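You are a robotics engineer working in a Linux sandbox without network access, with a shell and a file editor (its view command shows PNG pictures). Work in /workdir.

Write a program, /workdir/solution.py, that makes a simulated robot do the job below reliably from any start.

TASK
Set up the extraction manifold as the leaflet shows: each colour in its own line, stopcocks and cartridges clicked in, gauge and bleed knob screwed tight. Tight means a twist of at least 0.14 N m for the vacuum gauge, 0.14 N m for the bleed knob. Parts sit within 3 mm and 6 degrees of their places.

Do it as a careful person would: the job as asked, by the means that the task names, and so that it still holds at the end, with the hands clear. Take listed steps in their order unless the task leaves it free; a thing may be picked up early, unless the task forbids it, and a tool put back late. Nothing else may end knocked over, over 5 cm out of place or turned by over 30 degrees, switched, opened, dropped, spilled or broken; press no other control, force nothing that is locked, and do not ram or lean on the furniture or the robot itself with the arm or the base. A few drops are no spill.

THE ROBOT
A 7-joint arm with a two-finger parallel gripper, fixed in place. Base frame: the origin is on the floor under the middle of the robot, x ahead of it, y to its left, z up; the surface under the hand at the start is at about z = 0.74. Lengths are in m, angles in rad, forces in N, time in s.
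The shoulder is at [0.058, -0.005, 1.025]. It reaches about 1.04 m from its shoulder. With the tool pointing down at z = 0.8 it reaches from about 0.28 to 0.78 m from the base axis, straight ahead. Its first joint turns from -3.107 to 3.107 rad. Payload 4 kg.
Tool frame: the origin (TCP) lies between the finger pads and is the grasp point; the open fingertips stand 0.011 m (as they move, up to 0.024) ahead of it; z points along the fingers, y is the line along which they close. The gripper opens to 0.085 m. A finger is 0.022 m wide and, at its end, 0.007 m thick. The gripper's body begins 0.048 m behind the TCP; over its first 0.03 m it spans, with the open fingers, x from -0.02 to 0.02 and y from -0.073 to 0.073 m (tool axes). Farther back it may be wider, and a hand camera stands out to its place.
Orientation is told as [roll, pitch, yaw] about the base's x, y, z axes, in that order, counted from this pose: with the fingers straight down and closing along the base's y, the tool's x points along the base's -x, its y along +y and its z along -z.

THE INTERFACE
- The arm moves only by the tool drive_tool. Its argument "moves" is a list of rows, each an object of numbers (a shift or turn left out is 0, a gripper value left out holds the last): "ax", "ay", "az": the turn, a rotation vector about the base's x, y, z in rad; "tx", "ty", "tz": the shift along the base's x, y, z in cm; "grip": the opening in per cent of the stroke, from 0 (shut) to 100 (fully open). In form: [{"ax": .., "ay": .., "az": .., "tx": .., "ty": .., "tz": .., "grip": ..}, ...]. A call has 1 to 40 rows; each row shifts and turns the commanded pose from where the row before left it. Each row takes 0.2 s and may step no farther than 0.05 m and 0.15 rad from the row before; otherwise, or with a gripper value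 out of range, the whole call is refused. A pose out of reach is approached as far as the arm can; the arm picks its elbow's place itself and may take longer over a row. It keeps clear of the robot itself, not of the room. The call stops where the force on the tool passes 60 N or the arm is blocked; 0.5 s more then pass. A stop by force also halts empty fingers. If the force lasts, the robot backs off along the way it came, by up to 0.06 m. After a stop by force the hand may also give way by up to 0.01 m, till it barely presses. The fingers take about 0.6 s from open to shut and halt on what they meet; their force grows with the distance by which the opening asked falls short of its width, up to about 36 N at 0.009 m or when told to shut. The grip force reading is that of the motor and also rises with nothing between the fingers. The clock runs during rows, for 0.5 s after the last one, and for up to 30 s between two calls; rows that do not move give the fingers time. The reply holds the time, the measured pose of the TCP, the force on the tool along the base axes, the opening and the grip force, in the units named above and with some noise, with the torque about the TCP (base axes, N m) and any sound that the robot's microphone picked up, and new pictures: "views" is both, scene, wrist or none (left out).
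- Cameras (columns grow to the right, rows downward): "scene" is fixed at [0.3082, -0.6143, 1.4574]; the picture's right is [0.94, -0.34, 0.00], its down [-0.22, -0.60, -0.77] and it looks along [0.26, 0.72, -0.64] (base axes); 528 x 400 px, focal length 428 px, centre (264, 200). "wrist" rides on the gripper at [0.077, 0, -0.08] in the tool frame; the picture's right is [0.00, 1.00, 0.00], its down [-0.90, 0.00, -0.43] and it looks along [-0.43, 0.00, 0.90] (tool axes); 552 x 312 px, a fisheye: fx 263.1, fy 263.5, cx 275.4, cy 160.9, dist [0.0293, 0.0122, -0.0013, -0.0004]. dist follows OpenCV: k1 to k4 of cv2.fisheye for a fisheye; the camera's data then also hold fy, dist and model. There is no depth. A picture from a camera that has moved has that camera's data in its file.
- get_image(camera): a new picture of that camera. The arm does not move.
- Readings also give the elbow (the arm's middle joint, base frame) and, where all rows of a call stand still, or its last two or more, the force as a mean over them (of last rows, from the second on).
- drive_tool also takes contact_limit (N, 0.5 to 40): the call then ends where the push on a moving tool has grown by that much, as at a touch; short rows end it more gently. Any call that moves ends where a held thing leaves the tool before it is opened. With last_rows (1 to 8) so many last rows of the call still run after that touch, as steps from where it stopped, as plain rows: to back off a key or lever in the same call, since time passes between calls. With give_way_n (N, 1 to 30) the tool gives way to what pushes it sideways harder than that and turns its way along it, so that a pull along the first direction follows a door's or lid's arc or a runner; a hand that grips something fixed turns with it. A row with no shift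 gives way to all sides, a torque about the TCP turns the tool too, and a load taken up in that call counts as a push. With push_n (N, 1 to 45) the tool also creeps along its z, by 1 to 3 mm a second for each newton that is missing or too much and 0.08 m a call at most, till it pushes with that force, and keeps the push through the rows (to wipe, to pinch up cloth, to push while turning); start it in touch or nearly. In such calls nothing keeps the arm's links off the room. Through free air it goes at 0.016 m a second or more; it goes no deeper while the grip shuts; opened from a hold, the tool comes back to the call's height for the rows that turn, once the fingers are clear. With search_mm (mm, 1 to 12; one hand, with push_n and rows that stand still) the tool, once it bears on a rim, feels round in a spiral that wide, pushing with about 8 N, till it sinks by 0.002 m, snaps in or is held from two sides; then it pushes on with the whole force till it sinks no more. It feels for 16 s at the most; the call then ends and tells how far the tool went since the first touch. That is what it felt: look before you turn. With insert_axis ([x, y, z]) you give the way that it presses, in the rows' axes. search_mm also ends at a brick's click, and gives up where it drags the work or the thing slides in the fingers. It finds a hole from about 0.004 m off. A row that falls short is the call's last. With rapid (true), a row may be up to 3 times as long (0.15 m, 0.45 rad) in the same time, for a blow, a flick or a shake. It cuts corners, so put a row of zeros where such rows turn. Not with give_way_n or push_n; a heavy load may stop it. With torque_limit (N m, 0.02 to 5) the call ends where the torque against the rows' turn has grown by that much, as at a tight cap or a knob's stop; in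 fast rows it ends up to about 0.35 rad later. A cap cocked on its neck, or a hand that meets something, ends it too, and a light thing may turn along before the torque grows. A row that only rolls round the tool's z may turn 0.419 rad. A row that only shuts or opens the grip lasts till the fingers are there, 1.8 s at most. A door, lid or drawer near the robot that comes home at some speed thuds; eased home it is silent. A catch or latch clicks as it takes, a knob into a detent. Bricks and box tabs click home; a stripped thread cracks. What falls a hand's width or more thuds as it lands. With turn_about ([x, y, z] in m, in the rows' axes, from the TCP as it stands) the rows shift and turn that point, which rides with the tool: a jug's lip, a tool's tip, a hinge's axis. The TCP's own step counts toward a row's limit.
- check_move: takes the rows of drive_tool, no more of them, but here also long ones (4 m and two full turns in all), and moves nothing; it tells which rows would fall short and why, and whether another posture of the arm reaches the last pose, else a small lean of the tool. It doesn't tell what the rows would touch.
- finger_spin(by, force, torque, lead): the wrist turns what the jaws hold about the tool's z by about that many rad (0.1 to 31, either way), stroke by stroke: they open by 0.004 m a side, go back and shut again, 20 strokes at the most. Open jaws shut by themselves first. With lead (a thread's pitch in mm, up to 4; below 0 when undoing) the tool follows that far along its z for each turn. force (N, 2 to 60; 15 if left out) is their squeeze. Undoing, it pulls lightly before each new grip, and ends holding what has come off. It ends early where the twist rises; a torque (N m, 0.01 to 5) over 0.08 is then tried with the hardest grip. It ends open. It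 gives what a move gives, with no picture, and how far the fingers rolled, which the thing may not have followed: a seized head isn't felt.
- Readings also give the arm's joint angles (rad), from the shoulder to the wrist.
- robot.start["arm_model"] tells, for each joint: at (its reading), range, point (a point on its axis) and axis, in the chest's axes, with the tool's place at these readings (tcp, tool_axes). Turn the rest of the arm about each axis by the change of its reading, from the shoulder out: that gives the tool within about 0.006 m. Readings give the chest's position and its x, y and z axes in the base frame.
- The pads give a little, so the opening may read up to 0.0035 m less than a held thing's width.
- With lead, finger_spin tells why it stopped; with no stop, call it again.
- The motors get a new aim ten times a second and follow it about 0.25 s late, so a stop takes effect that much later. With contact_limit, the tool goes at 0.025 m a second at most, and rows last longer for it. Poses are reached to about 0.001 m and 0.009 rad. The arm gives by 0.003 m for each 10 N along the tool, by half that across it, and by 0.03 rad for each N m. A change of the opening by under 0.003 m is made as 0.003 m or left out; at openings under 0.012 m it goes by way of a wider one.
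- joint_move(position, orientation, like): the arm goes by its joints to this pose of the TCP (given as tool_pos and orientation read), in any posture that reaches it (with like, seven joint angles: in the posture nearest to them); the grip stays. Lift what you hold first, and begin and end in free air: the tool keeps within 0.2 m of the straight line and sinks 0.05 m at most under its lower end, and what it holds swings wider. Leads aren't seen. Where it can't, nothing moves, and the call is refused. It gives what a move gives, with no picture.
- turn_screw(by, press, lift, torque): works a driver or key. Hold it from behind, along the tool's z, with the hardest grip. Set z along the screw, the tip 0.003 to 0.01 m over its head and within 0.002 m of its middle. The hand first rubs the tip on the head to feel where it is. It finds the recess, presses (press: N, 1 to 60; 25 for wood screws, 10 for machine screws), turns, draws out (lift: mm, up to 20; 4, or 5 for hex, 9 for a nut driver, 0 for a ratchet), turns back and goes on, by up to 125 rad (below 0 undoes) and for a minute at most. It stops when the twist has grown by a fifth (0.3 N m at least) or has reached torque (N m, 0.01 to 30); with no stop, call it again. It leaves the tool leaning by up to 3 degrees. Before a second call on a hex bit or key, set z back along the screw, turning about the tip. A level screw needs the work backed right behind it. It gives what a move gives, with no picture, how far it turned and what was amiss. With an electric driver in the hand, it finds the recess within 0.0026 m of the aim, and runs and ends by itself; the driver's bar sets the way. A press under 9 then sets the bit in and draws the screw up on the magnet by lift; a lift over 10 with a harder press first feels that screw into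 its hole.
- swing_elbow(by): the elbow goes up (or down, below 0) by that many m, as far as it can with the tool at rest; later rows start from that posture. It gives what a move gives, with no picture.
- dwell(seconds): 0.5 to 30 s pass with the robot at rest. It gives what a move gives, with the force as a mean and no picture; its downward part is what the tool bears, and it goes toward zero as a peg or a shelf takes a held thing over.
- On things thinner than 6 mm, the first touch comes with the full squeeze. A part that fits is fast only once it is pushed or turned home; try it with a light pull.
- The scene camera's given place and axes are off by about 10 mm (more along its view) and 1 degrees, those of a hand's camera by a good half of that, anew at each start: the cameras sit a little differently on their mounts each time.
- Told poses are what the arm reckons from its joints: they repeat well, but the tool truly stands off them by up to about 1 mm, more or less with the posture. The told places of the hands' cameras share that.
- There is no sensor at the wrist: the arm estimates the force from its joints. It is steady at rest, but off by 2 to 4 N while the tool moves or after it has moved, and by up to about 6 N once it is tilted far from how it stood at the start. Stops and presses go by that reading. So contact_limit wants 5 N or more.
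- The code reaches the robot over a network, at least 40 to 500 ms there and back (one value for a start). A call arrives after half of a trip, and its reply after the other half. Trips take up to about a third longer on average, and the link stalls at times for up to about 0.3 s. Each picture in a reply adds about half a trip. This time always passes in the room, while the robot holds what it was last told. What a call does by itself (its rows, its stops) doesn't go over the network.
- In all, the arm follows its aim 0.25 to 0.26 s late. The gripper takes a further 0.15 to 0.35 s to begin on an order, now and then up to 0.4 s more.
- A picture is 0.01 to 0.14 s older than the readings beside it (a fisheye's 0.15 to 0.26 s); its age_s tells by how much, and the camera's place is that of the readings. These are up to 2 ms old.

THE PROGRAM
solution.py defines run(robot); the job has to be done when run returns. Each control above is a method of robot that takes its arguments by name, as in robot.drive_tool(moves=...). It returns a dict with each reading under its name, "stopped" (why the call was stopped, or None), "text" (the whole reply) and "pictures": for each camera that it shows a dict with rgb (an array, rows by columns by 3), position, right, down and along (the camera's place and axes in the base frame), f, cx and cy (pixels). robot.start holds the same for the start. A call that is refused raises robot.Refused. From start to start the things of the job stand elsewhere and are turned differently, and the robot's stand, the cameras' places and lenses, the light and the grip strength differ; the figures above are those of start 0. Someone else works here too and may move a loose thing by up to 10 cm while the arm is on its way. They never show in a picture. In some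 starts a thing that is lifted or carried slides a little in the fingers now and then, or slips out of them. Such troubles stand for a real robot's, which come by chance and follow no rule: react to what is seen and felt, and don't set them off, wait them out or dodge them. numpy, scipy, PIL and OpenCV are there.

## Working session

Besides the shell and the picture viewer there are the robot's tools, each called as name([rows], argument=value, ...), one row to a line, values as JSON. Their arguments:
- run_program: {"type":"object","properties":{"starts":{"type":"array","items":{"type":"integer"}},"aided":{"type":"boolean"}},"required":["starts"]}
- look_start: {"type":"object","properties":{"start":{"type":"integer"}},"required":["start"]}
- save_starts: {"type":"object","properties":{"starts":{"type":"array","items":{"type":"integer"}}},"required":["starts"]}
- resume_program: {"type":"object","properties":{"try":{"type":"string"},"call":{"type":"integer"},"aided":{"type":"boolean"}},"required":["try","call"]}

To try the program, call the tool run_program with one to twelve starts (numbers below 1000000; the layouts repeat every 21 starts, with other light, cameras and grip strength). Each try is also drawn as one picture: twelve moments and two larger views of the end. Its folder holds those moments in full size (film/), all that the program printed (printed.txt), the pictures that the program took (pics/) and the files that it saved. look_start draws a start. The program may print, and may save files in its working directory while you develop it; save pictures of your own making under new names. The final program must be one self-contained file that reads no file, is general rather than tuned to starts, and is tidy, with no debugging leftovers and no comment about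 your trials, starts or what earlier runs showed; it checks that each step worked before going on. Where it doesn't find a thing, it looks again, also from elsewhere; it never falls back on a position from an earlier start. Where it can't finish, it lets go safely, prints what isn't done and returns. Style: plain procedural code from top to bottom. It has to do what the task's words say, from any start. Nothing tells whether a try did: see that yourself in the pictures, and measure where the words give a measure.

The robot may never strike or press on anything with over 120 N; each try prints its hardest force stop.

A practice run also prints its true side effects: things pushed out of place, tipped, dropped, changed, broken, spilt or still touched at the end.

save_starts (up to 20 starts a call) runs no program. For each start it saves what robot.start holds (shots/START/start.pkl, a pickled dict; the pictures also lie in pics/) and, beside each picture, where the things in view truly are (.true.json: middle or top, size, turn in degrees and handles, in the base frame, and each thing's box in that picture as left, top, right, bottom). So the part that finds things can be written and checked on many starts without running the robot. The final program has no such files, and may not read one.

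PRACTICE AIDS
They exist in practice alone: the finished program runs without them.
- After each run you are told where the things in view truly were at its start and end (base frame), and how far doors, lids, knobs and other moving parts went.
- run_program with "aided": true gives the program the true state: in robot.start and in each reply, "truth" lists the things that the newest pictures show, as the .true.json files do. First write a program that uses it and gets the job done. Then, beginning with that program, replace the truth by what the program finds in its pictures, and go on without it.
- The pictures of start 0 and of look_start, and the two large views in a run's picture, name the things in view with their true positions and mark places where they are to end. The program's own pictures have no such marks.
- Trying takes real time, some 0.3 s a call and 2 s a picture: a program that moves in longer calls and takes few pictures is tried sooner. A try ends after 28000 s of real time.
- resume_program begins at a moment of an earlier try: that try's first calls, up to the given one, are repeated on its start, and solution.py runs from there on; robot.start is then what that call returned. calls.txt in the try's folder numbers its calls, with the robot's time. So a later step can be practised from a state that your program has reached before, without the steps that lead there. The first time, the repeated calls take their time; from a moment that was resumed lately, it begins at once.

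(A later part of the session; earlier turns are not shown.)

run_program(starts=[20,3003,3004,3005,3006,3007,3008,3009,3010,3011,3012,3013], aided=false)

```text
start 20: the program ran to its end; ended at 2081 s after 832 calls; force stops 0; side effects: none; picture: runs/051_start20/film.png
truly, at the start (base frame, m): glass vacuum chamber middle [0.716, 0.192, 0.794], turned 0.0 degrees; tube carrier middle [0.384, 0.38, 0.783], turned -125.0 degrees; chamber lid middle [0.394, 0.173, 0.76], turned -156.0 degrees; collection tube middle [0.599, 0.426, 0.784], turned -78.0 degrees; sample cup middle [0.337, -0.048, 0.764], turned 146.0 degrees; collection tube middle [0.579, 0.516, 0.784], turned -78.0 degrees; sample cup middle [0.469, -0.078, 0.764], turned -102.0 degrees; collection tube middle [0.608, 0.381, 0.784], turned -78.0 degrees; sample cup middle [0.654, -0.005, 0.764], turned 87.0 degrees; collection tube middle [0.589, 0.471, 0.784], turned -78.0 degrees; sample cup middle [0.676, -0.216, 0.764], turned -23.0 degrees; stopcock middle [0.578, 0.076, 0.746], turned 56.0 degrees; sorbent cartridge middle [0.562, 0.371, 0.779], turned -78.0 degrees; stopcock middle [0.689, -0.177, 0.746], turned -75.0 degrees; sorbent cartridge middle [0.552, 0.416, 0.779], turned -78.0 degrees; stopcock middle [0.642, -0.308, 0.746], turned 52.0 degrees
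truly, at the end (base frame, m): glass vacuum chamber middle [0.561, 0.186, 0.794], turned -1.0 degrees; tube carrier middle [0.528, 0.178, 0.794], turned -1.0 degrees; chamber lid middle [0.531, 0.178, 0.861], turned -1.0 degrees; collection tube middle [0.456, 0.179, 0.797], turned -136.0 degrees; sample cup middle [0.604, 0.177, 0.969], turned 162.0 degrees; collection tube middle [0.496, 0.179, 0.797], turned -91.0 degrees; sample cup middle [0.458, 0.179, 0.969], turned -57.0 degrees; collection tube middle [0.56, 0.178, 0.797], turned -105.0 degrees; sample cup middle [0.499, 0.178, 0.969], turned 86.0 degrees; collection tube middle [0.6, 0.178, 0.797], turned -121.0 degrees; sample cup middle [0.563, 0.177, 0.969], turned 126.0 degrees; stopcock middle [0.459, 0.175, 0.879], turned -1.0 degrees; sorbent cartridge middle [0.459, 0.178, 0.924], turned -124.0 degrees; stopcock middle [0.499, 0.174, 0.879], turned 0.0 degrees; sorbent cartridge middle [0.499, 0.178, 0.924], turned -125.0 degrees; stopcock middle [0.563, 0.174, 0.879], turned 0.0 degrees
The manifold is set up.

start 3003: the program ran to its end; ended at 2585 s after 888 calls; force stops 0; side effects: none; picture: runs/051_start3003/film.png
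truly, at the start (base frame, m): glass vacuum chamber middle [0.71, 0.253, 0.794], turned -5.0 degrees; tube carrier middle [0.412, 0.443, 0.783], turned 34.0 degrees; chamber lid middle [0.4, 0.221, 0.76], turned -104.0 degrees; collection tube middle [0.609, 0.431, 0.784], turned -91.0 degrees; sample cup middle [0.482, -0.249, 0.764], turned -78.0 degrees; collection tube middle [0.611, 0.523, 0.784], turned -91.0 degrees; sample cup middle [0.357, -0.059, 0.764], turned -176.0 degrees; collection tube middle [0.608, 0.385, 0.784], turned -91.0 degrees; sample cup middle [0.507, 0.013, 0.764], turned 62.0 degrees; collection tube middle [0.61, 0.477, 0.784], turned -91.0 degrees; sample cup middle [0.597, -0.285, 0.764], turned 108.0 degrees; stopcock middle [0.662, -0.04, 0.746], turned -13.0 degrees; sorbent cartridge middle [0.56, 0.386, 0.779], turned -91.0 degrees; stopcock middle [0.599, 0.015, 0.746], turned 122.0 degrees; sorbent cartridge middle [0.561, 0.432, 0.779], turned -91.0 degrees; stopcock middle [0.615, -0.225, 0.746], turned -94.0 degrees
truly, at the end (base frame, m): glass vacuum chamber middle [0.56, 0.183, 0.794], turned 45.0 degrees; tube carrier middle [0.544, 0.153, 0.794], turned 45.0 degrees; chamber lid middle [0.544, 0.155, 0.861], turned 45.0 degrees; collection tube middle [0.493, 0.102, 0.797], turned -105.0 degrees; sample cup middle [0.494, 0.104, 0.969], turned -33.0 degrees; sample cup middle [0.595, 0.205, 0.969], turned -116.0 degrees; sample cup middle [0.568, 0.178, 0.969], turned 152.0 degrees; sample cup middle [0.523, 0.133, 0.969], turned 108.0 degrees; stopcock middle [0.496, 0.101, 0.879], turned 45.0 degrees; sorbent cartridge middle [0.494, 0.104, 0.924], turned -133.0 degrees; stopcock middle [0.524, 0.13, 0.879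], turned 46.0 degrees; sorbent cartridge middle [0.522, 0.132, 0.924], turned -133.0 degrees; stopcock middle [0.569, 0.175, 0.879], turned 45.0 degrees; sorbent cartridge middle [0.568, 0.178, 0.924], turned -134.0 degrees; stopcock middle [0.598, 0.203, 0.879], turned 45.0 degrees; sorbent cartridge middle [0.596, 0.205, 0.924], turned -121.0 degrees
The manifold is set up.

start 3004: the program ran to its end; ended at 3068 s after 1163 calls; force stops 0; side effects: none; picture: runs/051_start3004/film.png
truly, at the start (base frame, m): glass vacuum chamber middle [0.625, 0.134, 0.794], turned 93.0 degrees; tube carrier middle [0.423, 0.336, 0.783], turned 97.0 degrees; chamber lid middle [0.414, 0.141, 0.76], turned 16.0 degrees; collection tube middle [0.671, 0.412, 0.784], turned -79.0 degrees; sample cup middle [0.43, -0.087, 0.764], turned 36.0 degrees; collection tube middle [0.653, 0.502, 0.784], turned -79.0 degrees; sample cup middle [0.516, -0.172, 0.764], turned 167.0 degrees; collection tube middle [0.68, 0.367, 0.784], turned -79.0 degrees; sample cup middle [0.638, -0.277, 0.764], turned -160.0 degrees; collection tube middle [0.662, 0.457, 0.784], turned -79.0 degrees; sample cup middle [0.598, -0.373, 0.764], turned 24.0 degrees; stopcock middle [0.659, -0.029, 0.746], turned 47.0 degrees; sorbent cartridge middle [0.633, 0.358, 0.779], turned -79.0 degrees; stopcock middle [0.534, -0.096, 0.746], turned 26.0 degrees; sorbent cartridge middle [0.624, 0.403, 0.779], turned -79.0 degrees; stopcock middle [0.439, -0.002, 0.746], turned -59.0 degrees
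truly, at the end (base frame, m): glass vacuum chamber middle [0.623, 0.144, 0.794], turned 91.0 degrees; tube carrier middle [0.633, 0.112, 0.794], turned 91.0 degrees; chamber lid middle [0.633, 0.112, 0.861], turned 91.0 degrees; collection tube middle [0.635, 0.04, 0.797], turned 136.0 degrees; sample cup middle [0.43, -0.087, 0.764], turned 36.0 degrees; sample cup middle [0.634, 0.079, 0.969], turned -87.0 degrees; sample cup middle [0.634, 0.041, 0.969], turned -114.0 degrees; sample cup middle [0.507, -0.378, 0.755], turned -110.0 degrees; stopcock middle [0.638, 0.04, 0.879], turned 89.0 degrees; sorbent cartridge middle [0.634, 0.041, 0.924], turned -135.0 degrees; stopcock middle [0.637, 0.08, 0.879], turned 91.0 degrees; sorbent cartridge middle [0.633, 0.08, 0.924], turned -76.0 degrees; stopcock middle [0.635, 0.144, 0.879], turned 90.0 degrees; sorbent cartridge middle [0.633, 0.145, 0.924], turned -132.0 degrees; stopcock middle [0.634, 0.184, 0.879], turned 91.0 degrees; sorbent cartridge middle [0.631, 0.185, 0.924], turned -44.0 degrees
Stopped at: cup of the green line: there is no room to take hold of it. Not done: cup of the green line, cup of the blue line.

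start 3005: the program ran to its end; ended at 2322 s after 836 calls; force stops 0; side effects: none; picture: runs/051_start3005/film.png
truly, at the start (base frame, m): glass vacuum chamber middle [0.637, 0.107, 0.794], turned -90.0 degrees; tube carrier middle [0.449, 0.374, 0.783], turned -165.0 degrees; chamber lid middle [0.437, 0.128, 0.76], turned -177.0 degrees; collection tube middle [0.677, 0.361, 0.784], turned -102.0 degrees; sample cup middle [0.432, -0.022, 0.764], turned 119.0 degrees; collection tube middle [0.696, 0.451, 0.784], turned -102.0 degrees; sample cup middle [0.485, -0.269, 0.764], turned -14.0 degrees; collection tube middle [0.668, 0.316, 0.784], turned -102.0 degrees; sample cup middle [0.711, -0.34, 0.764], turned -29.0 degrees; collection tube middle [0.686, 0.406, 0.784], turned -102.0 degrees; sample cup middle [0.542, -0.362, 0.764], turned -110.0 degrees; stopcock middle [0.597, -0.09, 0.746], turned -176.0 degrees; sorbent cartridge middle [0.621, 0.325, 0.779], turned -102.0 degrees; stopcock middle [0.5, -0.214, 0.746], turned 149.0 degrees; sorbent cartridge middle [0.63, 0.371, 0.779], turned -102.0 degrees; stopcock middle [0.713, -0.243, 0.746], turned -35.0 degrees
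truly, at the end (base frame, m): glass vacuum chamber middle [0.637, 0.106, 0.794], turned -91.0 degrees; tube carrier middle [0.627, 0.137, 0.794], turned -91.0 degrees; chamber lid middle [0.628, 0.139, 0.861], turned -91.0 degrees; sample cup middle [0.629, 0.21, 0.969], turned 132.0 degrees; sample cup middle [0.628, 0.171, 0.969], turned 90.0 degrees; sample cup middle [0.628, 0.107, 0.969], turned 0.0 degrees; sample cup middle [0.628, 0.067, 0.969], turned 9.0 degrees; stopcock middle [0.625, 0.211, 0.879], turned -91.0 degrees; sorbent cartridge middle [0.629, 0.211, 0.924], turned -120.0 degrees; stopcock middle [0.625, 0.171, 0.879], turned -91.0 degrees; sorbent cartridge middle [0.628, 0.171, 0.924], turned -75.0 degrees; stopcock middle [0.624, 0.107, 0.879], turned -91.0 degrees; sorbent cartridge middle [0.628, 0.107, 0.924], turned -151.0 degrees; stopcock middle [0.624, 0.067, 0.879], turned -91.0 degrees; sorbent cartridge middle [0.627, 0.067, 0.924], turned -76.0 degrees; vacuum gauge middle [0.658, -0.022, 0.836], turned -20.0 degrees
The manifold is set up.

start 3006: the program ran to its end; ended at 2110 s after 743 calls; force stops 0; side effects: none; picture: runs/051_start3006/film.png
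truly, at the start (base frame, m): glass vacuum chamber middle [0.66, 0.138, 0.794], turned 81.0 degrees; tube carrier middle [0.45, 0.391, 0.783], turned -143.0 degrees; chamber lid middle [0.445, 0.195, 0.76], turned 9.0 degrees; collection tube middle [0.663, 0.405, 0.784], turned -118.0 degrees; sample cup middle [0.418, -0.25, 0.764], turned 25.0 degrees; collection tube middle [0.705, 0.487, 0.784], turned -118.0 degrees; sample cup middle [0.536, 0.041, 0.764], turned 56.0 degrees; collection tube middle [0.641, 0.364, 0.784], turned -118.0 degrees; sample cup middle [0.722, -0.242, 0.764], turned -118.0 degrees; collection tube middle [0.684, 0.446, 0.784], turned -118.0 degrees; sample cup middle [0.405, 0.087, 0.764], turned 61.0 degrees; stopcock middle [0.541, -0.156, 0.746], turned -150.0 degrees; sorbent cartridge middle [0.599, 0.387, 0.779], turned -118.0 degrees; stopcock middle [0.745, -0.149, 0.746], turned -25.0 degrees; sorbent cartridge middle [0.62, 0.427, 0.779], turned -118.0 degrees; stopcock middle [0.562, -0.206, 0.746], turned 145.0 degrees
truly, at the end (base frame, m): glass vacuum chamber middle [0.635, 0.124, 0.794], turned 89.0 degrees; tube carrier middle [0.643, 0.091, 0.794], turned 89.0 degrees; chamber lid middle [0.643, 0.093, 0.861], turned 89.0 degrees; sample cup middle [0.644, 0.164, 0.969], turned 144.0 degrees; sample cup middle [0.642, 0.061, 0.969], turned 175.0 degrees; sample cup middle [0.642, 0.02, 0.969], turned -119.0 degrees; sample cup middle [0.644, 0.126, 0.969], turned -118.0 degrees; stopcock middle [0.644, 0.02, 0.879], turned 88.0 degrees; sorbent cartridge middle [0.641, 0.021, 0.924], turned -150.0 degrees; stopcock middle [0.645, 0.06, 0.879], turned 88.0 degrees; sorbent cartridge middle [0.642, 0.061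, 0.924], turned -75.0 degrees; stopcock middle [0.647, 0.124, 0.879], turned 88.0 degrees; sorbent cartridge middle [0.644, 0.125, 0.924], turned -167.0 degrees; stopcock middle [0.648, 0.164, 0.879], turned 89.0 degrees; sorbent cartridge middle [0.644, 0.165, 0.924], turned -77.0 degrees; vacuum gauge middle [0.615, 0.253, 0.836], turned 138.0 degrees
The manifold is set up.

start 3007: the program ran to its end; ended at 2119 s after 831 calls; force stops 0; side effects: none; picture: runs/051_start3007/film.png
truly, at the start (base frame, m): glass vacuum chamber middle [0.656, 0.146, 0.794], turned -82.0 degrees; tube carrier middle [0.422, 0.274, 0.783], turned -179.0 degrees; chamber lid middle [0.437, 0.12, 0.76], turned 157.0 degrees; collection tube middle [0.57, 0.419, 0.784], turned -88.0 degrees; sample cup middle [0.731, -0.202, 0.764], turned -35.0 degrees; collection tube middle [0.566, 0.511, 0.784], turned -88.0 degrees; sample cup middle [0.456, -0.039, 0.764], turned 49.0 degrees; collection tube middle [0.572, 0.373, 0.784], turned -88.0 degrees; sample cup middle [0.544, -0.065, 0.764], turned -40.0 degrees; collection tube middle [0.568, 0.465, 0.784], turned -88.0 degrees; sample cup middle [0.544, -0.166, 0.764], turned -130.0 degrees; stopcock middle [0.625, -0.281, 0.746], turned 29.0 degrees; sorbent cartridge middle [0.524, 0.371, 0.779], turned -88.0 degrees; stopcock middle [0.501, -0.109, 0.746], turned 26.0 degrees; sorbent cartridge middle [0.522, 0.417, 0.779], turned -88.0 degrees; stopcock middle [0.56, -0.316, 0.746], turned -143.0 degrees
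truly, at the end (base frame, m): glass vacuum chamber middle [0.657, 0.146, 0.794], turned -81.0 degrees; tube carrier middle [0.643, 0.174, 0.794], turned -81.0 degrees; chamber lid middle [0.644, 0.175, 0.861], turned -81.0 degrees; sample cup middle [0.633, 0.247, 0.969], turned -11.0 degrees; sample cup middle [0.656, 0.103, 0.969], turned -33.0 degrees; sample cup middle [0.639, 0.206, 0.969], turned 59.0 degrees; sample cup middle [0.649, 0.143, 0.969], turned -106.0 degrees; stopcock middle [0.63, 0.245, 0.879], turned -81.0 degrees; sorbent cartridge middle [0.633, 0.246, 0.924], turned -126.0 degrees; stopcock middle [0.636, 0.206, 0.879], turned -82.0 degrees; sorbent cartridge middle [0.639, 0.206, 0.924], turned -81.0 degrees; stopcock middle [0.645, 0.142, 0.879], turned -81.0 degrees; sorbent cartridge middle [0.649, 0.143, 0.924], turned -5.0 degrees; stopcock middle [0.651, 0.103, 0.879], turned -82.0 degrees; sorbent cartridge middle [0.655, 0.103, 0.924], turned -171.0 degrees; vacuum gauge middle [0.698, 0.022, 0.836], turned -13.0 degrees
The manifold is set up.

start 3008: the program ran to its end; ended at 2249 s after 817 calls; force stops 0; side effects: none; picture: runs/051_start3008/film.png
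truly, at the start (base frame, m): glass vacuum chamber middle [0.609, 0.083, 0.794], turned 85.0 degrees; tube carrier middle [0.426, 0.342, 0.783], turned 135.0 degrees; chamber lid middle [0.35, 0.096, 0.76], turned -103.0 degrees; collection tube middle [0.694, 0.357, 0.784], turned -77.0 degrees; sample cup middle [0.487, -0.114, 0.764], turned -179.0 degrees; collection tube middle [0.674, 0.447, 0.784], turned -77.0 degrees; sample cup middle [0.646, -0.375, 0.764], turned 21.0 degrees; collection tube middle [0.704, 0.312, 0.784], turned -77.0 degrees; sample cup middle [0.687, -0.248, 0.754], turned -65.0 degrees; collection tube middle [0.684, 0.402, 0.784], turned -77.0 degrees; sample cup middle [0.488, -0.274, 0.764], turned 106.0 degrees; stopcock middle [0.461, -0.189, 0.746], turned -66.0 degrees; sorbent cartridge middle [0.657, 0.302, 0.779], turned -77.0 degrees; stopcock middle [0.421, -0.084, 0.75], turned 85.0 degrees; sorbent cartridge middle [0.647, 0.347, 0.779], turned -77.0 degrees; stopcock middle [0.379, -0.076, 0.75], turned 124.0 degrees
truly, at the end (base frame, m): glass vacuum chamber middle [0.609, 0.084, 0.794], turned 85.0 degrees; tube carrier middle [0.615, 0.052, 0.794], turned 85.0 degrees; chamber lid middle [0.615, 0.051, 0.861], turned 85.0 degrees; sample cup middle [0.612, 0.02, 0.969], turned -78.0 degrees; sample cup middle [0.609, -0.02, 0.969], turned 76.0 degrees; sample cup middle [0.622, 0.123, 0.969], turned -132.0 degrees; sample cup middle [0.618, 0.083, 0.969], turned 146.0 degrees; stopcock middle [0.612, -0.021, 0.879], turned 84.0 degrees; sorbent cartridge middle [0.609, -0.021, 0.924], turned -142.0 degrees; stopcock middle [0.616, 0.019, 0.879], turned 85.0 degrees; sorbent cartridge middle [0.612, 0.019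, 0.924], turned 159.0 degrees; stopcock middle [0.621, 0.083, 0.879], turned 85.0 degrees; sorbent cartridge middle [0.618, 0.083, 0.924], turned -81.0 degrees; stopcock middle [0.625, 0.123, 0.879], turned 85.0 degrees; sorbent cartridge middle [0.622, 0.123, 0.924], turned -34.0 degrees; vacuum gauge middle [0.597, 0.214, 0.836], turned -51.0 degrees
The manifold is set up.

start 3009: the program ran to its end; ended at 2177 s after 905 calls; force stops 0; side effects: none; picture: runs/051_start3009/film.png
truly, at the start (base frame, m): glass vacuum chamber middle [0.727, 0.208, 0.794], turned -10.0 degrees; tube carrier middle [0.393, 0.429, 0.783], turned 15.0 degrees; chamber lid middle [0.497, 0.212, 0.76], turned -89.0 degrees; collection tube middle [0.655, 0.408, 0.784], turned -113.0 degrees; sample cup middle [0.505, -0.063, 0.764], turned -179.0 degrees; collection tube middle [0.691, 0.493, 0.784], turned -113.0 degrees; sample cup middle [0.464, -0.131, 0.764], turned 134.0 degrees; collection tube middle [0.637, 0.366, 0.784], turned -113.0 degrees; sample cup middle [0.439, -0.272, 0.764], turned -144.0 degrees; collection tube middle [0.673, 0.45, 0.784], turned -113.0 degrees; sample cup middle [0.64, -0.322, 0.764], turned 133.0 degrees; stopcock middle [0.358, 0.12, 0.746], turned -125.0 degrees; sorbent cartridge middle [0.593, 0.385, 0.779], turned -113.0 degrees; stopcock middle [0.596, -0.312, 0.746], turned -28.0 degrees; sorbent cartridge middle [0.611, 0.427, 0.779], turned -113.0 degrees; stopcock middle [0.652, 0.029, 0.746], turned 139.0 degrees
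truly, at the end (base frame, m): glass vacuum chamber middle [0.575, 0.202, 0.794], turned -12.0 degrees; tube carrier middle [0.541, 0.2, 0.794], turned -12.0 degrees; chamber lid middle [0.542, 0.199, 0.861], turned -12.0 degrees; sample cup middle [0.471, 0.214, 0.969], turned -131.0 degrees; sample cup middle [0.614, 0.184, 0.969], turned 137.0 degrees; sample cup middle [0.574, 0.192, 0.969], turned -96.0 degrees; sample cup middle [0.511, 0.205, 0.969], turned -179.0 degrees; stopcock middle [0.471, 0.21, 0.879], turned -11.0 degrees; sorbent cartridge middle [0.471, 0.214, 0.924], turned -117.0 degrees; stopcock middle [0.51, 0.202, 0.879], turned -12.0 degrees; sorbent cartridge middle [0.511, 0.206, 0.924], turned -160.0 degrees; stopcock middle [0.573, 0.189, 0.879], turned -11.0 degrees; sorbent cartridge middle [0.574, 0.193, 0.924], turned -117.0 degrees; stopcock middle [0.612, 0.181, 0.879], turned -14.0 degrees; sorbent cartridge middle [0.613, 0.184, 0.924], turned -160.0 degrees; vacuum gauge middle [0.705, 0.198, 0.836], turned 14.0 degrees
The manifold is set up.

start 3010: the program ran to its end; ended at 2242 s after 793 calls; force stops 0; side effects: none; picture: runs/051_start3010/film.png
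truly, at the start (base frame, m): glass vacuum chamber middle [0.597, 0.188, 0.794], turned 82.0 degrees; tube carrier middle [0.399, 0.443, 0.783], turned 7.0 degrees; chamber lid middle [0.45, 0.21, 0.76], turned -90.0 degrees; collection tube middle [0.607, 0.437, 0.784], turned -116.0 degrees; sample cup middle [0.326, -0.047, 0.764], turned 17.0 degrees; collection tube middle [0.648, 0.52, 0.784], turned -116.0 degrees; sample cup middle [0.486, -0.18, 0.764], turned -123.0 degrees; collection tube middle [0.587, 0.396, 0.784], turned -116.0 degrees; sample cup middle [0.514, -0.054, 0.764], turned 66.0 degrees; collection tube middle [0.628, 0.478, 0.784], turned -116.0 degrees; sample cup middle [0.675, -0.081, 0.764], turned 108.0 degrees; stopcock middle [0.549, -0.006, 0.746], turned -133.0 degrees; sorbent cartridge middle [0.544, 0.417, 0.779], turned -116.0 degrees; stopcock middle [0.471, -0.103, 0.746], turned 47.0 degrees; sorbent cartridge middle [0.564, 0.458, 0.779], turned -116.0 degrees; stopcock middle [0.396, 0.052, 0.746], turned 27.0 degrees
truly, at the end (base frame, m): glass vacuum chamber middle [0.598, 0.169, 0.794], turned 95.0 degrees; tube carrier middle [0.609, 0.138, 0.794], turned 95.0 degrees; chamber lid middle [0.609, 0.14, 0.861], turned 95.0 degrees; sample cup middle [0.602, 0.211, 0.969], turned 127.0 degrees; sample cup middle [0.615, 0.069, 0.969], turned -88.0 degrees; sample cup middle [0.606, 0.172, 0.969], turned 87.0 degrees; sample cup middle [0.612, 0.108, 0.969], turned -98.0 degrees; stopcock middle [0.618, 0.068, 0.879], turned 94.0 degrees; sorbent cartridge middle [0.615, 0.068, 0.924], turned -161.0 degrees; stopcock middle [0.615, 0.108, 0.879], turned 95.0 degrees; sorbent cartridge middle [0.612, 0.108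, 0.924], turned -85.0 degrees; stopcock middle [0.609, 0.172, 0.879], turned 95.0 degrees; sorbent cartridge middle [0.606, 0.172, 0.924], turned -145.0 degrees; stopcock middle [0.606, 0.212, 0.879], turned 95.0 degrees; sorbent cartridge middle [0.603, 0.211, 0.924], turned -86.0 degrees; vacuum gauge middle [0.564, 0.296, 0.836], turned -116.0 degrees
The manifold is set up.

start 3011: the program ran to its end; ended at 2190 s after 800 calls; force stops 0; side effects: none; picture: runs/051_start3011/film.png
truly, at the start (base frame, m): glass vacuum chamber middle [0.644, 0.093, 0.794], turned -91.0 degrees; tube carrier middle [0.474, 0.397, 0.783], turned 142.0 degrees; chamber lid middle [0.421, 0.158, 0.76], turned 45.0 degrees; collection tube middle [0.704, 0.342, 0.784], turned -94.0 degrees; sample cup middle [0.612, -0.379, 0.764], turned -128.0 degrees; collection tube middle [0.711, 0.434, 0.784], turned -94.0 degrees; sample cup middle [0.713, -0.371, 0.764], turned 43.0 degrees; collection tube middle [0.7, 0.296, 0.784], turned -94.0 degrees; sample cup middle [0.509, -0.019, 0.764], turned 16.0 degrees; collection tube middle [0.708, 0.388, 0.784], turned -94.0 degrees; sample cup middle [0.401, -0.221, 0.764], turned 78.0 degrees; stopcock middle [0.655, -0.317, 0.746], turned 64.0 degrees; sorbent cartridge middle [0.653, 0.3, 0.779], turned -94.0 degrees; stopcock middle [0.698, -0.284, 0.746], turned -156.0 degrees; sorbent cartridge middle [0.656, 0.346, 0.779], turned -94.0 degrees; stopcock middle [0.674, -0.107, 0.746], turned -151.0 degrees
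truly, at the end (base frame, m): glass vacuum chamber middle [0.644, 0.092, 0.794], turned -91.0 degrees; tube carrier middle [0.636, 0.124, 0.794], turned -91.0 degrees; chamber lid middle [0.635, 0.124, 0.861], turned -91.0 degrees; sample cup middle [0.637, 0.156, 0.969], turned -39.0 degrees; sample cup middle [0.637, 0.196, 0.969], turned 58.0 degrees; sample cup middle [0.634, 0.092, 0.969], turned 164.0 degrees; sample cup middle [0.634, 0.051, 0.969], turned -164.0 degrees; stopcock middle [0.633, 0.196, 0.879], turned -91.0 degrees; sorbent cartridge middle [0.637, 0.196, 0.924], turned -134.0 degrees; stopcock middle [0.632, 0.156, 0.879], turned -92.0 degrees; sorbent cartridge middle [0.636, 0.156, 0.924], turned -78.0 degrees; stopcock middle [0.631, 0.092, 0.879], turned -91.0 degrees; sorbent cartridge middle [0.634, 0.092, 0.924], turned -149.0 degrees; stopcock middle [0.63, 0.052, 0.879], turned -92.0 degrees; sorbent cartridge middle [0.634, 0.051, 0.924], turned -61.0 degrees; vacuum gauge middle [0.665, -0.037, 0.836], turned -70.0 degrees
The manifold is set up.

start 3012: the program ran to its end; ended at 2816 s after 1030 calls; force stops 0; side effects: none; picture: runs/051_start3012/film.png
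truly, at the start (base frame, m): glass vacuum chamber middle [0.6, 0.111, 0.794], turned -86.0 degrees; tube carrier middle [0.461, 0.4, 0.783], turned 119.0 degrees; chamber lid middle [0.363, 0.16, 0.76], turned 83.0 degrees; collection tube middle [0.7, 0.367, 0.784], turned -74.0 degrees; sample cup middle [0.472, 0.211, 0.764], turned -10.0 degrees; collection tube middle [0.675, 0.456, 0.784], turned -74.0 degrees; sample cup middle [0.466, 0.029, 0.764], turned 34.0 degrees; collection tube middle [0.712, 0.323, 0.784], turned -74.0 degrees; sample cup middle [0.654, -0.189, 0.764], turned -175.0 degrees; collection tube middle [0.687, 0.412, 0.784], turned -74.0 degrees; sample cup middle [0.415, -0.15, 0.764], turned -173.0 degrees; stopcock middle [0.416, -0.067, 0.746], turned 155.0 degrees; sorbent cartridge middle [0.666, 0.31, 0.779], turned -74.0 degrees; stopcock middle [0.486, -0.052, 0.746], turned 76.0 degrees; sorbent cartridge middle [0.654, 0.354, 0.779], turned -74.0 degrees; stopcock middle [0.656, -0.259, 0.746], turned 91.0 degrees
truly, at the end (base frame, m): glass vacuum chamber middle [0.599, 0.111, 0.794], turned -86.0 degrees; tube carrier middle [0.587, 0.14, 0.794], turned -86.0 degrees; chamber lid middle [0.589, 0.142, 0.861], turned -87.0 degrees; sample cup middle [0.587, 0.174, 0.969], turned -82.0 degrees; sample cup middle [0.466, 0.029, 0.764], turned 34.0 degrees; sample cup middle [0.585, 0.214, 0.969], turned -112.0 degrees; sample cup middle [0.443, -0.203, 0.754], turned -156.0 degrees; stopcock middle [0.581, 0.213, 0.879], turned -87.0 degrees; sorbent cartridge middle [0.585, 0.214, 0.924], turned -130.0 degrees; stopcock middle [0.583, 0.173, 0.879], turned -87.0 degrees; sorbent cartridge middle [0.587, 0.174,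 0.924], turned -85.0 degrees; stopcock middle [0.587, 0.109, 0.879], turned -87.0 degrees; sorbent cartridge middle [0.592, 0.11, 0.924], turned -72.0 degrees; stopcock middle [0.59, 0.069, 0.879], turned -86.0 degrees; sorbent cartridge middle [0.594, 0.07, 0.924], turned -42.0 degrees; vacuum gauge middle [0.631, -0.016, 0.836], turned 152.0 degrees
Stopped at: cup of the green line: the arm stopped short (out of reach). Not done: cup of the green line, cup of the blue line.

start 3013: the program ran to its end; ended at 2339 s after 838 calls; force stops 0; side effects: none; picture: runs/051_start3013/film.png
truly, at the start (base frame, m): glass vacuum chamber middle [0.578, 0.138, 0.794], turned -91.0 degrees; tube carrier middle [0.463, 0.468, 0.783], turned 60.0 degrees; chamber lid middle [0.449, 0.225, 0.76], turned -91.0 degrees; collection tube middle [0.674, 0.409, 0.784], turned -88.0 degrees; sample cup middle [0.475, -0.239, 0.764], turned 13.0 degrees; collection tube middle [0.671, 0.501, 0.784], turned -88.0 degrees; sample cup middle [0.617, -0.011, 0.754], turned -180.0 degrees; collection tube middle [0.675, 0.363, 0.784], turned -88.0 degrees; sample cup middle [0.471, -0.173, 0.764], turned -90.0 degrees; collection tube middle [0.672, 0.455, 0.784], turned -88.0 degrees; sample cup middle [0.504, -0.087, 0.764], turned 128.0 degrees; stopcock middle [0.341, 0.078, 0.746], turned -148.0 degrees; sorbent cartridge middle [0.627, 0.362, 0.779], turned -88.0 degrees; stopcock middle [0.495, -0.315, 0.746], turned -149.0 degrees; sorbent cartridge middle [0.626, 0.408, 0.779], turned -88.0 degrees; stopcock middle [0.672, 0.063, 0.746], turned 101.0 degrees
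truly, at the end (base frame, m): glass vacuum chamber middle [0.571, 0.118, 0.794], turned -103.0 degrees; tube carrier middle [0.569, 0.152, 0.794], turned -103.0 degrees; chamber lid middle [0.57, 0.152, 0.861], turned -103.0 degrees; sample cup middle [0.577, 0.184, 0.969], turned 121.0 degrees; sample cup middle [0.555, 0.082, 0.969], turned -100.0 degrees; sample cup middle [0.563, 0.121, 0.969], turned -42.0 degrees; sample cup middle [0.585, 0.222, 0.969], turned -125.0 degrees; stopcock middle [0.582, 0.223, 0.879], turned -103.0 degrees; sorbent cartridge middle [0.585, 0.222, 0.924], turned -117.0 degrees; stopcock middle [0.573, 0.184, 0.879], turned -102.0 degrees; sorbent cartridge middle [0.577, 0.183, 0.924], turned -90.0 degrees; stopcock middle [0.559, 0.121, 0.879], turned -103.0 degrees; sorbent cartridge middle [0.563, 0.121, 0.924], turned -148.0 degrees; stopcock middle [0.55, 0.082, 0.879], turned -103.0 degrees; sorbent cartridge middle [0.554, 0.082, 0.924], turned -77.0 degrees; vacuum gauge middle [0.565, -0.012, 0.836], turned 13.0 degrees
The manifold is set up.
```

```bash
cd /workdir && ls runs/051_start3004 runs/051_start3012 && ls runs/051_start3004/pics | tail -4 && tail -5 runs/051_start3004/calls.txt | cut -c1-400 && cat runs/051_start3004/printed.txt && cat lg.py tr.sh t56.py exp.py src/z_debug.py
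```

```text
runs/051_start3004:
calls.txt
film
film.png
pics
printed.txt
solution.py

runs/051_start3012:
calls.txt
film
film.png
pics
printed.txt
solution.py
993_wrist.json
993_wrist.png
995_wrist.json
995_wrist.png
1156 3062.5 s drive_tool
1157 3063.9 s drive_tool
1158 3064.6 s drive_tool
1159 3066.0 s drive_tool
1160 3067.9 s drive_tool
Stopped at: cup of the green line: there is no room to take hold of it. Not done: cup of the green line, cup of the blue line.
# lg.py RUN : summary of the logs;  lg.py RUN_startS FROM TO : lines between calls
import sys,glob,re
def clean(l): return re.sub(r' \d+s cpu\d+\] +',' ',l.rstrip()).lstrip('[')[:170]
if len(sys.argv)>2:
    for l in open(f'/workdir/runs/{sys.argv[1]}/log.txt'):
        m=re.match(r'\[(\d+) ',l)
        if m and int(sys.argv[2])<=int(m[1])<=int(sys.argv[3]) and (len(sys.argv)<5 or re.search(sys.argv[4],l)): print(clean(l))
    sys.exit()
for d in sorted(glob.glob(f'/workdir/runs/{sys.argv[1]}*')):
    print('==',d.split('/')[-1]); out=[]; L=open(d+'/log.txt').read().split('\n'); ref=0
    for l in L:
        m=re.search(r'(confirm|recheck|hold|sits|seek) #\d+ (\D+?)\d? (\d\.\d\d)',l)
        if 'REFUSED' in l: ref+=1
        elif re.search(r'TROUBLE|STOP|CRASH|SAID|ROUTE|thud|crack|slide',l) or l.strip() and not l.startswith('['): out.append(clean(l))
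        elif m and float(m[3])<.36 and m[2]!='apparatus': out.append(clean(l))
        elif re.search(r'grip .*True',l): out.append(clean(l))
        elif 'seat ' in l and (abs(float(re.search(r'left (\S+)',l)[1]))>2.5 and 'cartridge' not in l or 'free' in l): out.append(clean(l))
        elif m and m[1]=='hold' and max(abs(float(v)) for v in re.search(r' d (\S+)',l)[1].split(','))>2.5: out.append(clean(l))
    print('\n'.join(out[:14]+(['... %d more'%(len(out)-14)]+out[-1:] if len(out)>14 else []))); print('refused',ref,L[-2])
grep -E "TROUBLE|SHORT|thud|make room|CRASH|ROUTE|\] slide|make way|SIDEWAYS|WAY OUT|undo" runs/$1_*/log.txt | sed -E 's/runs.0.._start//; s/.log.txt:\[([0-9]+) [0-9]+s cpu[0-9]+\] +/ \1 /' | cut -c1-${2:-100}
from vf import *
D=load(sys.argv[1])
tile([cv2.imread(D['files'][int(i)]) for i in sys.argv[2:]],3)
# exp.py RUN_startS SNAPCALL file.py : dev library + that snapshot + an experiment's run body (or, with no file, the job from that step on)
import sys,glob,pickle,base64,subprocess
subprocess.run(['python3','build.py'])
D=pickle.load(open(f'/workdir/runs/{sys.argv[1]}/debug.pkl','rb'))
if len(sys.argv)<3: print({c:pickle.loads(s)[0][0] for c,s in D['snaps'].items()}); sys.exit()
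import zlib
s=open('solution.py').read()+f"\nimport zlib\nSNAP={base64.b64encode(zlib.compress(D['snaps'][int(sys.argv[2])]))!r}\n"
s+='''
def _run(robot):
    steps,s=pickle.loads(zlib.decompress(base64.b64decode(SNAP))); state.update(fallen=set(),missed=collections.Counter(),litter=np.zeros((0,2))); state.update(s,robot=robot); note(robot.start); DBG["calls"]=%d
    experiment(steps)
'''%int(sys.argv[2])
s+=open(sys.argv[3]).read()
open('solution.py','w').write(s); compile(s,'s','exec')


# ---- development only
import pickle, time, traceback, base64
np.set_printoptions(precision=2, suppress=True, linewidth=200)
DBG = dict(calls=0, pics=0, clock=0, truth=[], fits=[], snaps={}, t0=time.process_time())
LOG = open("log.txt", "w")
def fmt(a): return f"{a:.3f}" if isinstance(a, (float, np.floating)) else str(a)
def short(name): return name[0] + (str(name[1]) if len(name) > 1 else "")
def trace(tag, *args): print(f"[{DBG['calls']} {DBG['clock']:.0f}s cpu{time.process_time() - DBG['t0']:.0f}] {tag}", *map(fmt, args), file=LOG, flush=True)
_note = note
def note(reply):
    DBG["clock"] = reply["clock"]; DBG["truth"] = reply.get("truth") or DBG["truth"]; DBG["reply"] = reply
    if "heard" in reply["text"]: trace("   HEARD", [l for l in reply["text"].split("\n") if "heard" in l])
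    if reply["stopped"] and "as much as was asked" not in reply["stopped"] and "torque asked" not in reply["stopped"]: trace("   STOP", reply["stopped"][:150], reply["ft_force"])
    return _note(reply)
def call(control, **arguments):
    reply = getattr(state["robot"], control)(**arguments)
    DBG["calls"] += 1
    return note(reply)
def trace_picture(p):
    DBG["pics"] += 1; p["id"] = DBG["pics"]; p["gap"] = state["gap"]; p["tool"] = state["tool"]; p["truth"] = DBG["reply"].get("truth", [])
def trace_route(routes):
    m = max(r[0] for r in routes)
    if m < 0: trace("   ROUTE margin", m)
TN = {"chamber": "vacuum chamber", "carrier": "carrier", "lid": "lid", "tube": "collection", "cartridge": "cartridge", "stopcock": "stopcock", "cup": "cup"}
def truth_error(name, T, truth):
    mid = apply(T, {"chamber": [.0315, .01, .054], "stopcock": [0, -.0035, .0175], "carrier": [0, 0, .043], "lid": [0, 0, .0205]}.get(name[0], [0, 0, HEIGHT.get(name[0], 0) / 2]))
    c = [t for t in truth if TN.get(name[0], "?") in t["name"]]
    if not c: return ""
    t = min(c, key=lambda t: np.linalg.norm(mid - t["centre"]))
    if np.linalg.norm(mid - t["centre"]) > .025: return "T:none"
    s = "T:" + ",".join("%.1f" % v for v in (mid - t["centre"]) * 1000)
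    if name[0] in ("chamber", "carrier", "lid", "stopcock"):
        s += " %.1fdeg" % np.degrees(wrap((yaw_of(T) if stands(T) else heading_of(T) + np.pi / 2) - np.radians(t["yaw"])))
    return s + (" tilt%d" % t["tilt"] if t["tilt"] else "")
def trace_fit(tag, name, T, share, pictures, ref=None):
    ref = state["things"].get(name) if ref is None else ref
    if T is None: return trace("  " + tag, short(name), "none")
    d = "" if ref is None else "d " + ",".join("%.1f" % v for v in (T[:3, 3] - ref[:3, 3]) * 1000) + " r " + ",".join("%.1f" % v for v in np.degrees(unscrew(T @ inverse(ref))[3:]))
    ps = best_views(pictures, middle_of(name[0], T), 3) or pictures
    if tag == "seek": d += " at %.3f %.3f %.3f %d%s" % (*T[:3, 3], np.degrees(heading_of(T)), "" if stands(T) else " lying")
    trace("  " + tag, "#%d" % len(DBG["fits"]), short(name), "%.2f" % share, d, truth_error(name, T, ps[0]["truth"]) if ps else "")
    DBG["fits"].append(dict(tag=tag, name=name, T=T, share=share, ref=ref, things=dict(state["things"]), truth=ps[0]["truth"] if ps else [], pics=[(p["id"], p["gap"], p["pose"], p["tool"]) for p in ps]))
def trace_grasp(name, way): trace("  grasp", short(name), "gap %.4f" % state["gap"], "force", DBG["reply"]["grip_force"], "off", (state["tool"][:3, 3] - way.tool[:3, 3]) * 1000)
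def trace_seat(name, left, reply): trace("  seat", short(name), "left %.1f" % (left * 1000), "F", reply["ft_force"], "touch" if reply["stopped"] else "free")
def trace_reply(tag, r): trace("  " + tag, r["tool_pos"], r["ft_force"], r["finger_gap"], r.get("fingers rolled", ""), (r["stopped"] or "")[:60])
def trace_step(steps):
    trace("STEP", short(steps[0]))
    DBG["snaps"][DBG["calls"]] = pickle.dumps((list(steps), {k: v for k, v in state.items() if k != "robot"}))
_run = run
_print = print
def print(*a, **k):
    if "file" in k: return _print(*a, **k)
    trace("SAID", *a); _print(str(a[0])[:110])
def run(robot):
    try: _run(robot)
    except Exception: trace("CRASH", traceback.format_exc()); print(traceback.format_exc()[-300:])
    finally:
        pickle.dump(dict(fits=DBG["fits"], snaps=DBG["snaps"]), open("debug.pkl", "wb")); trace("END pics", DBG["pics"])
```

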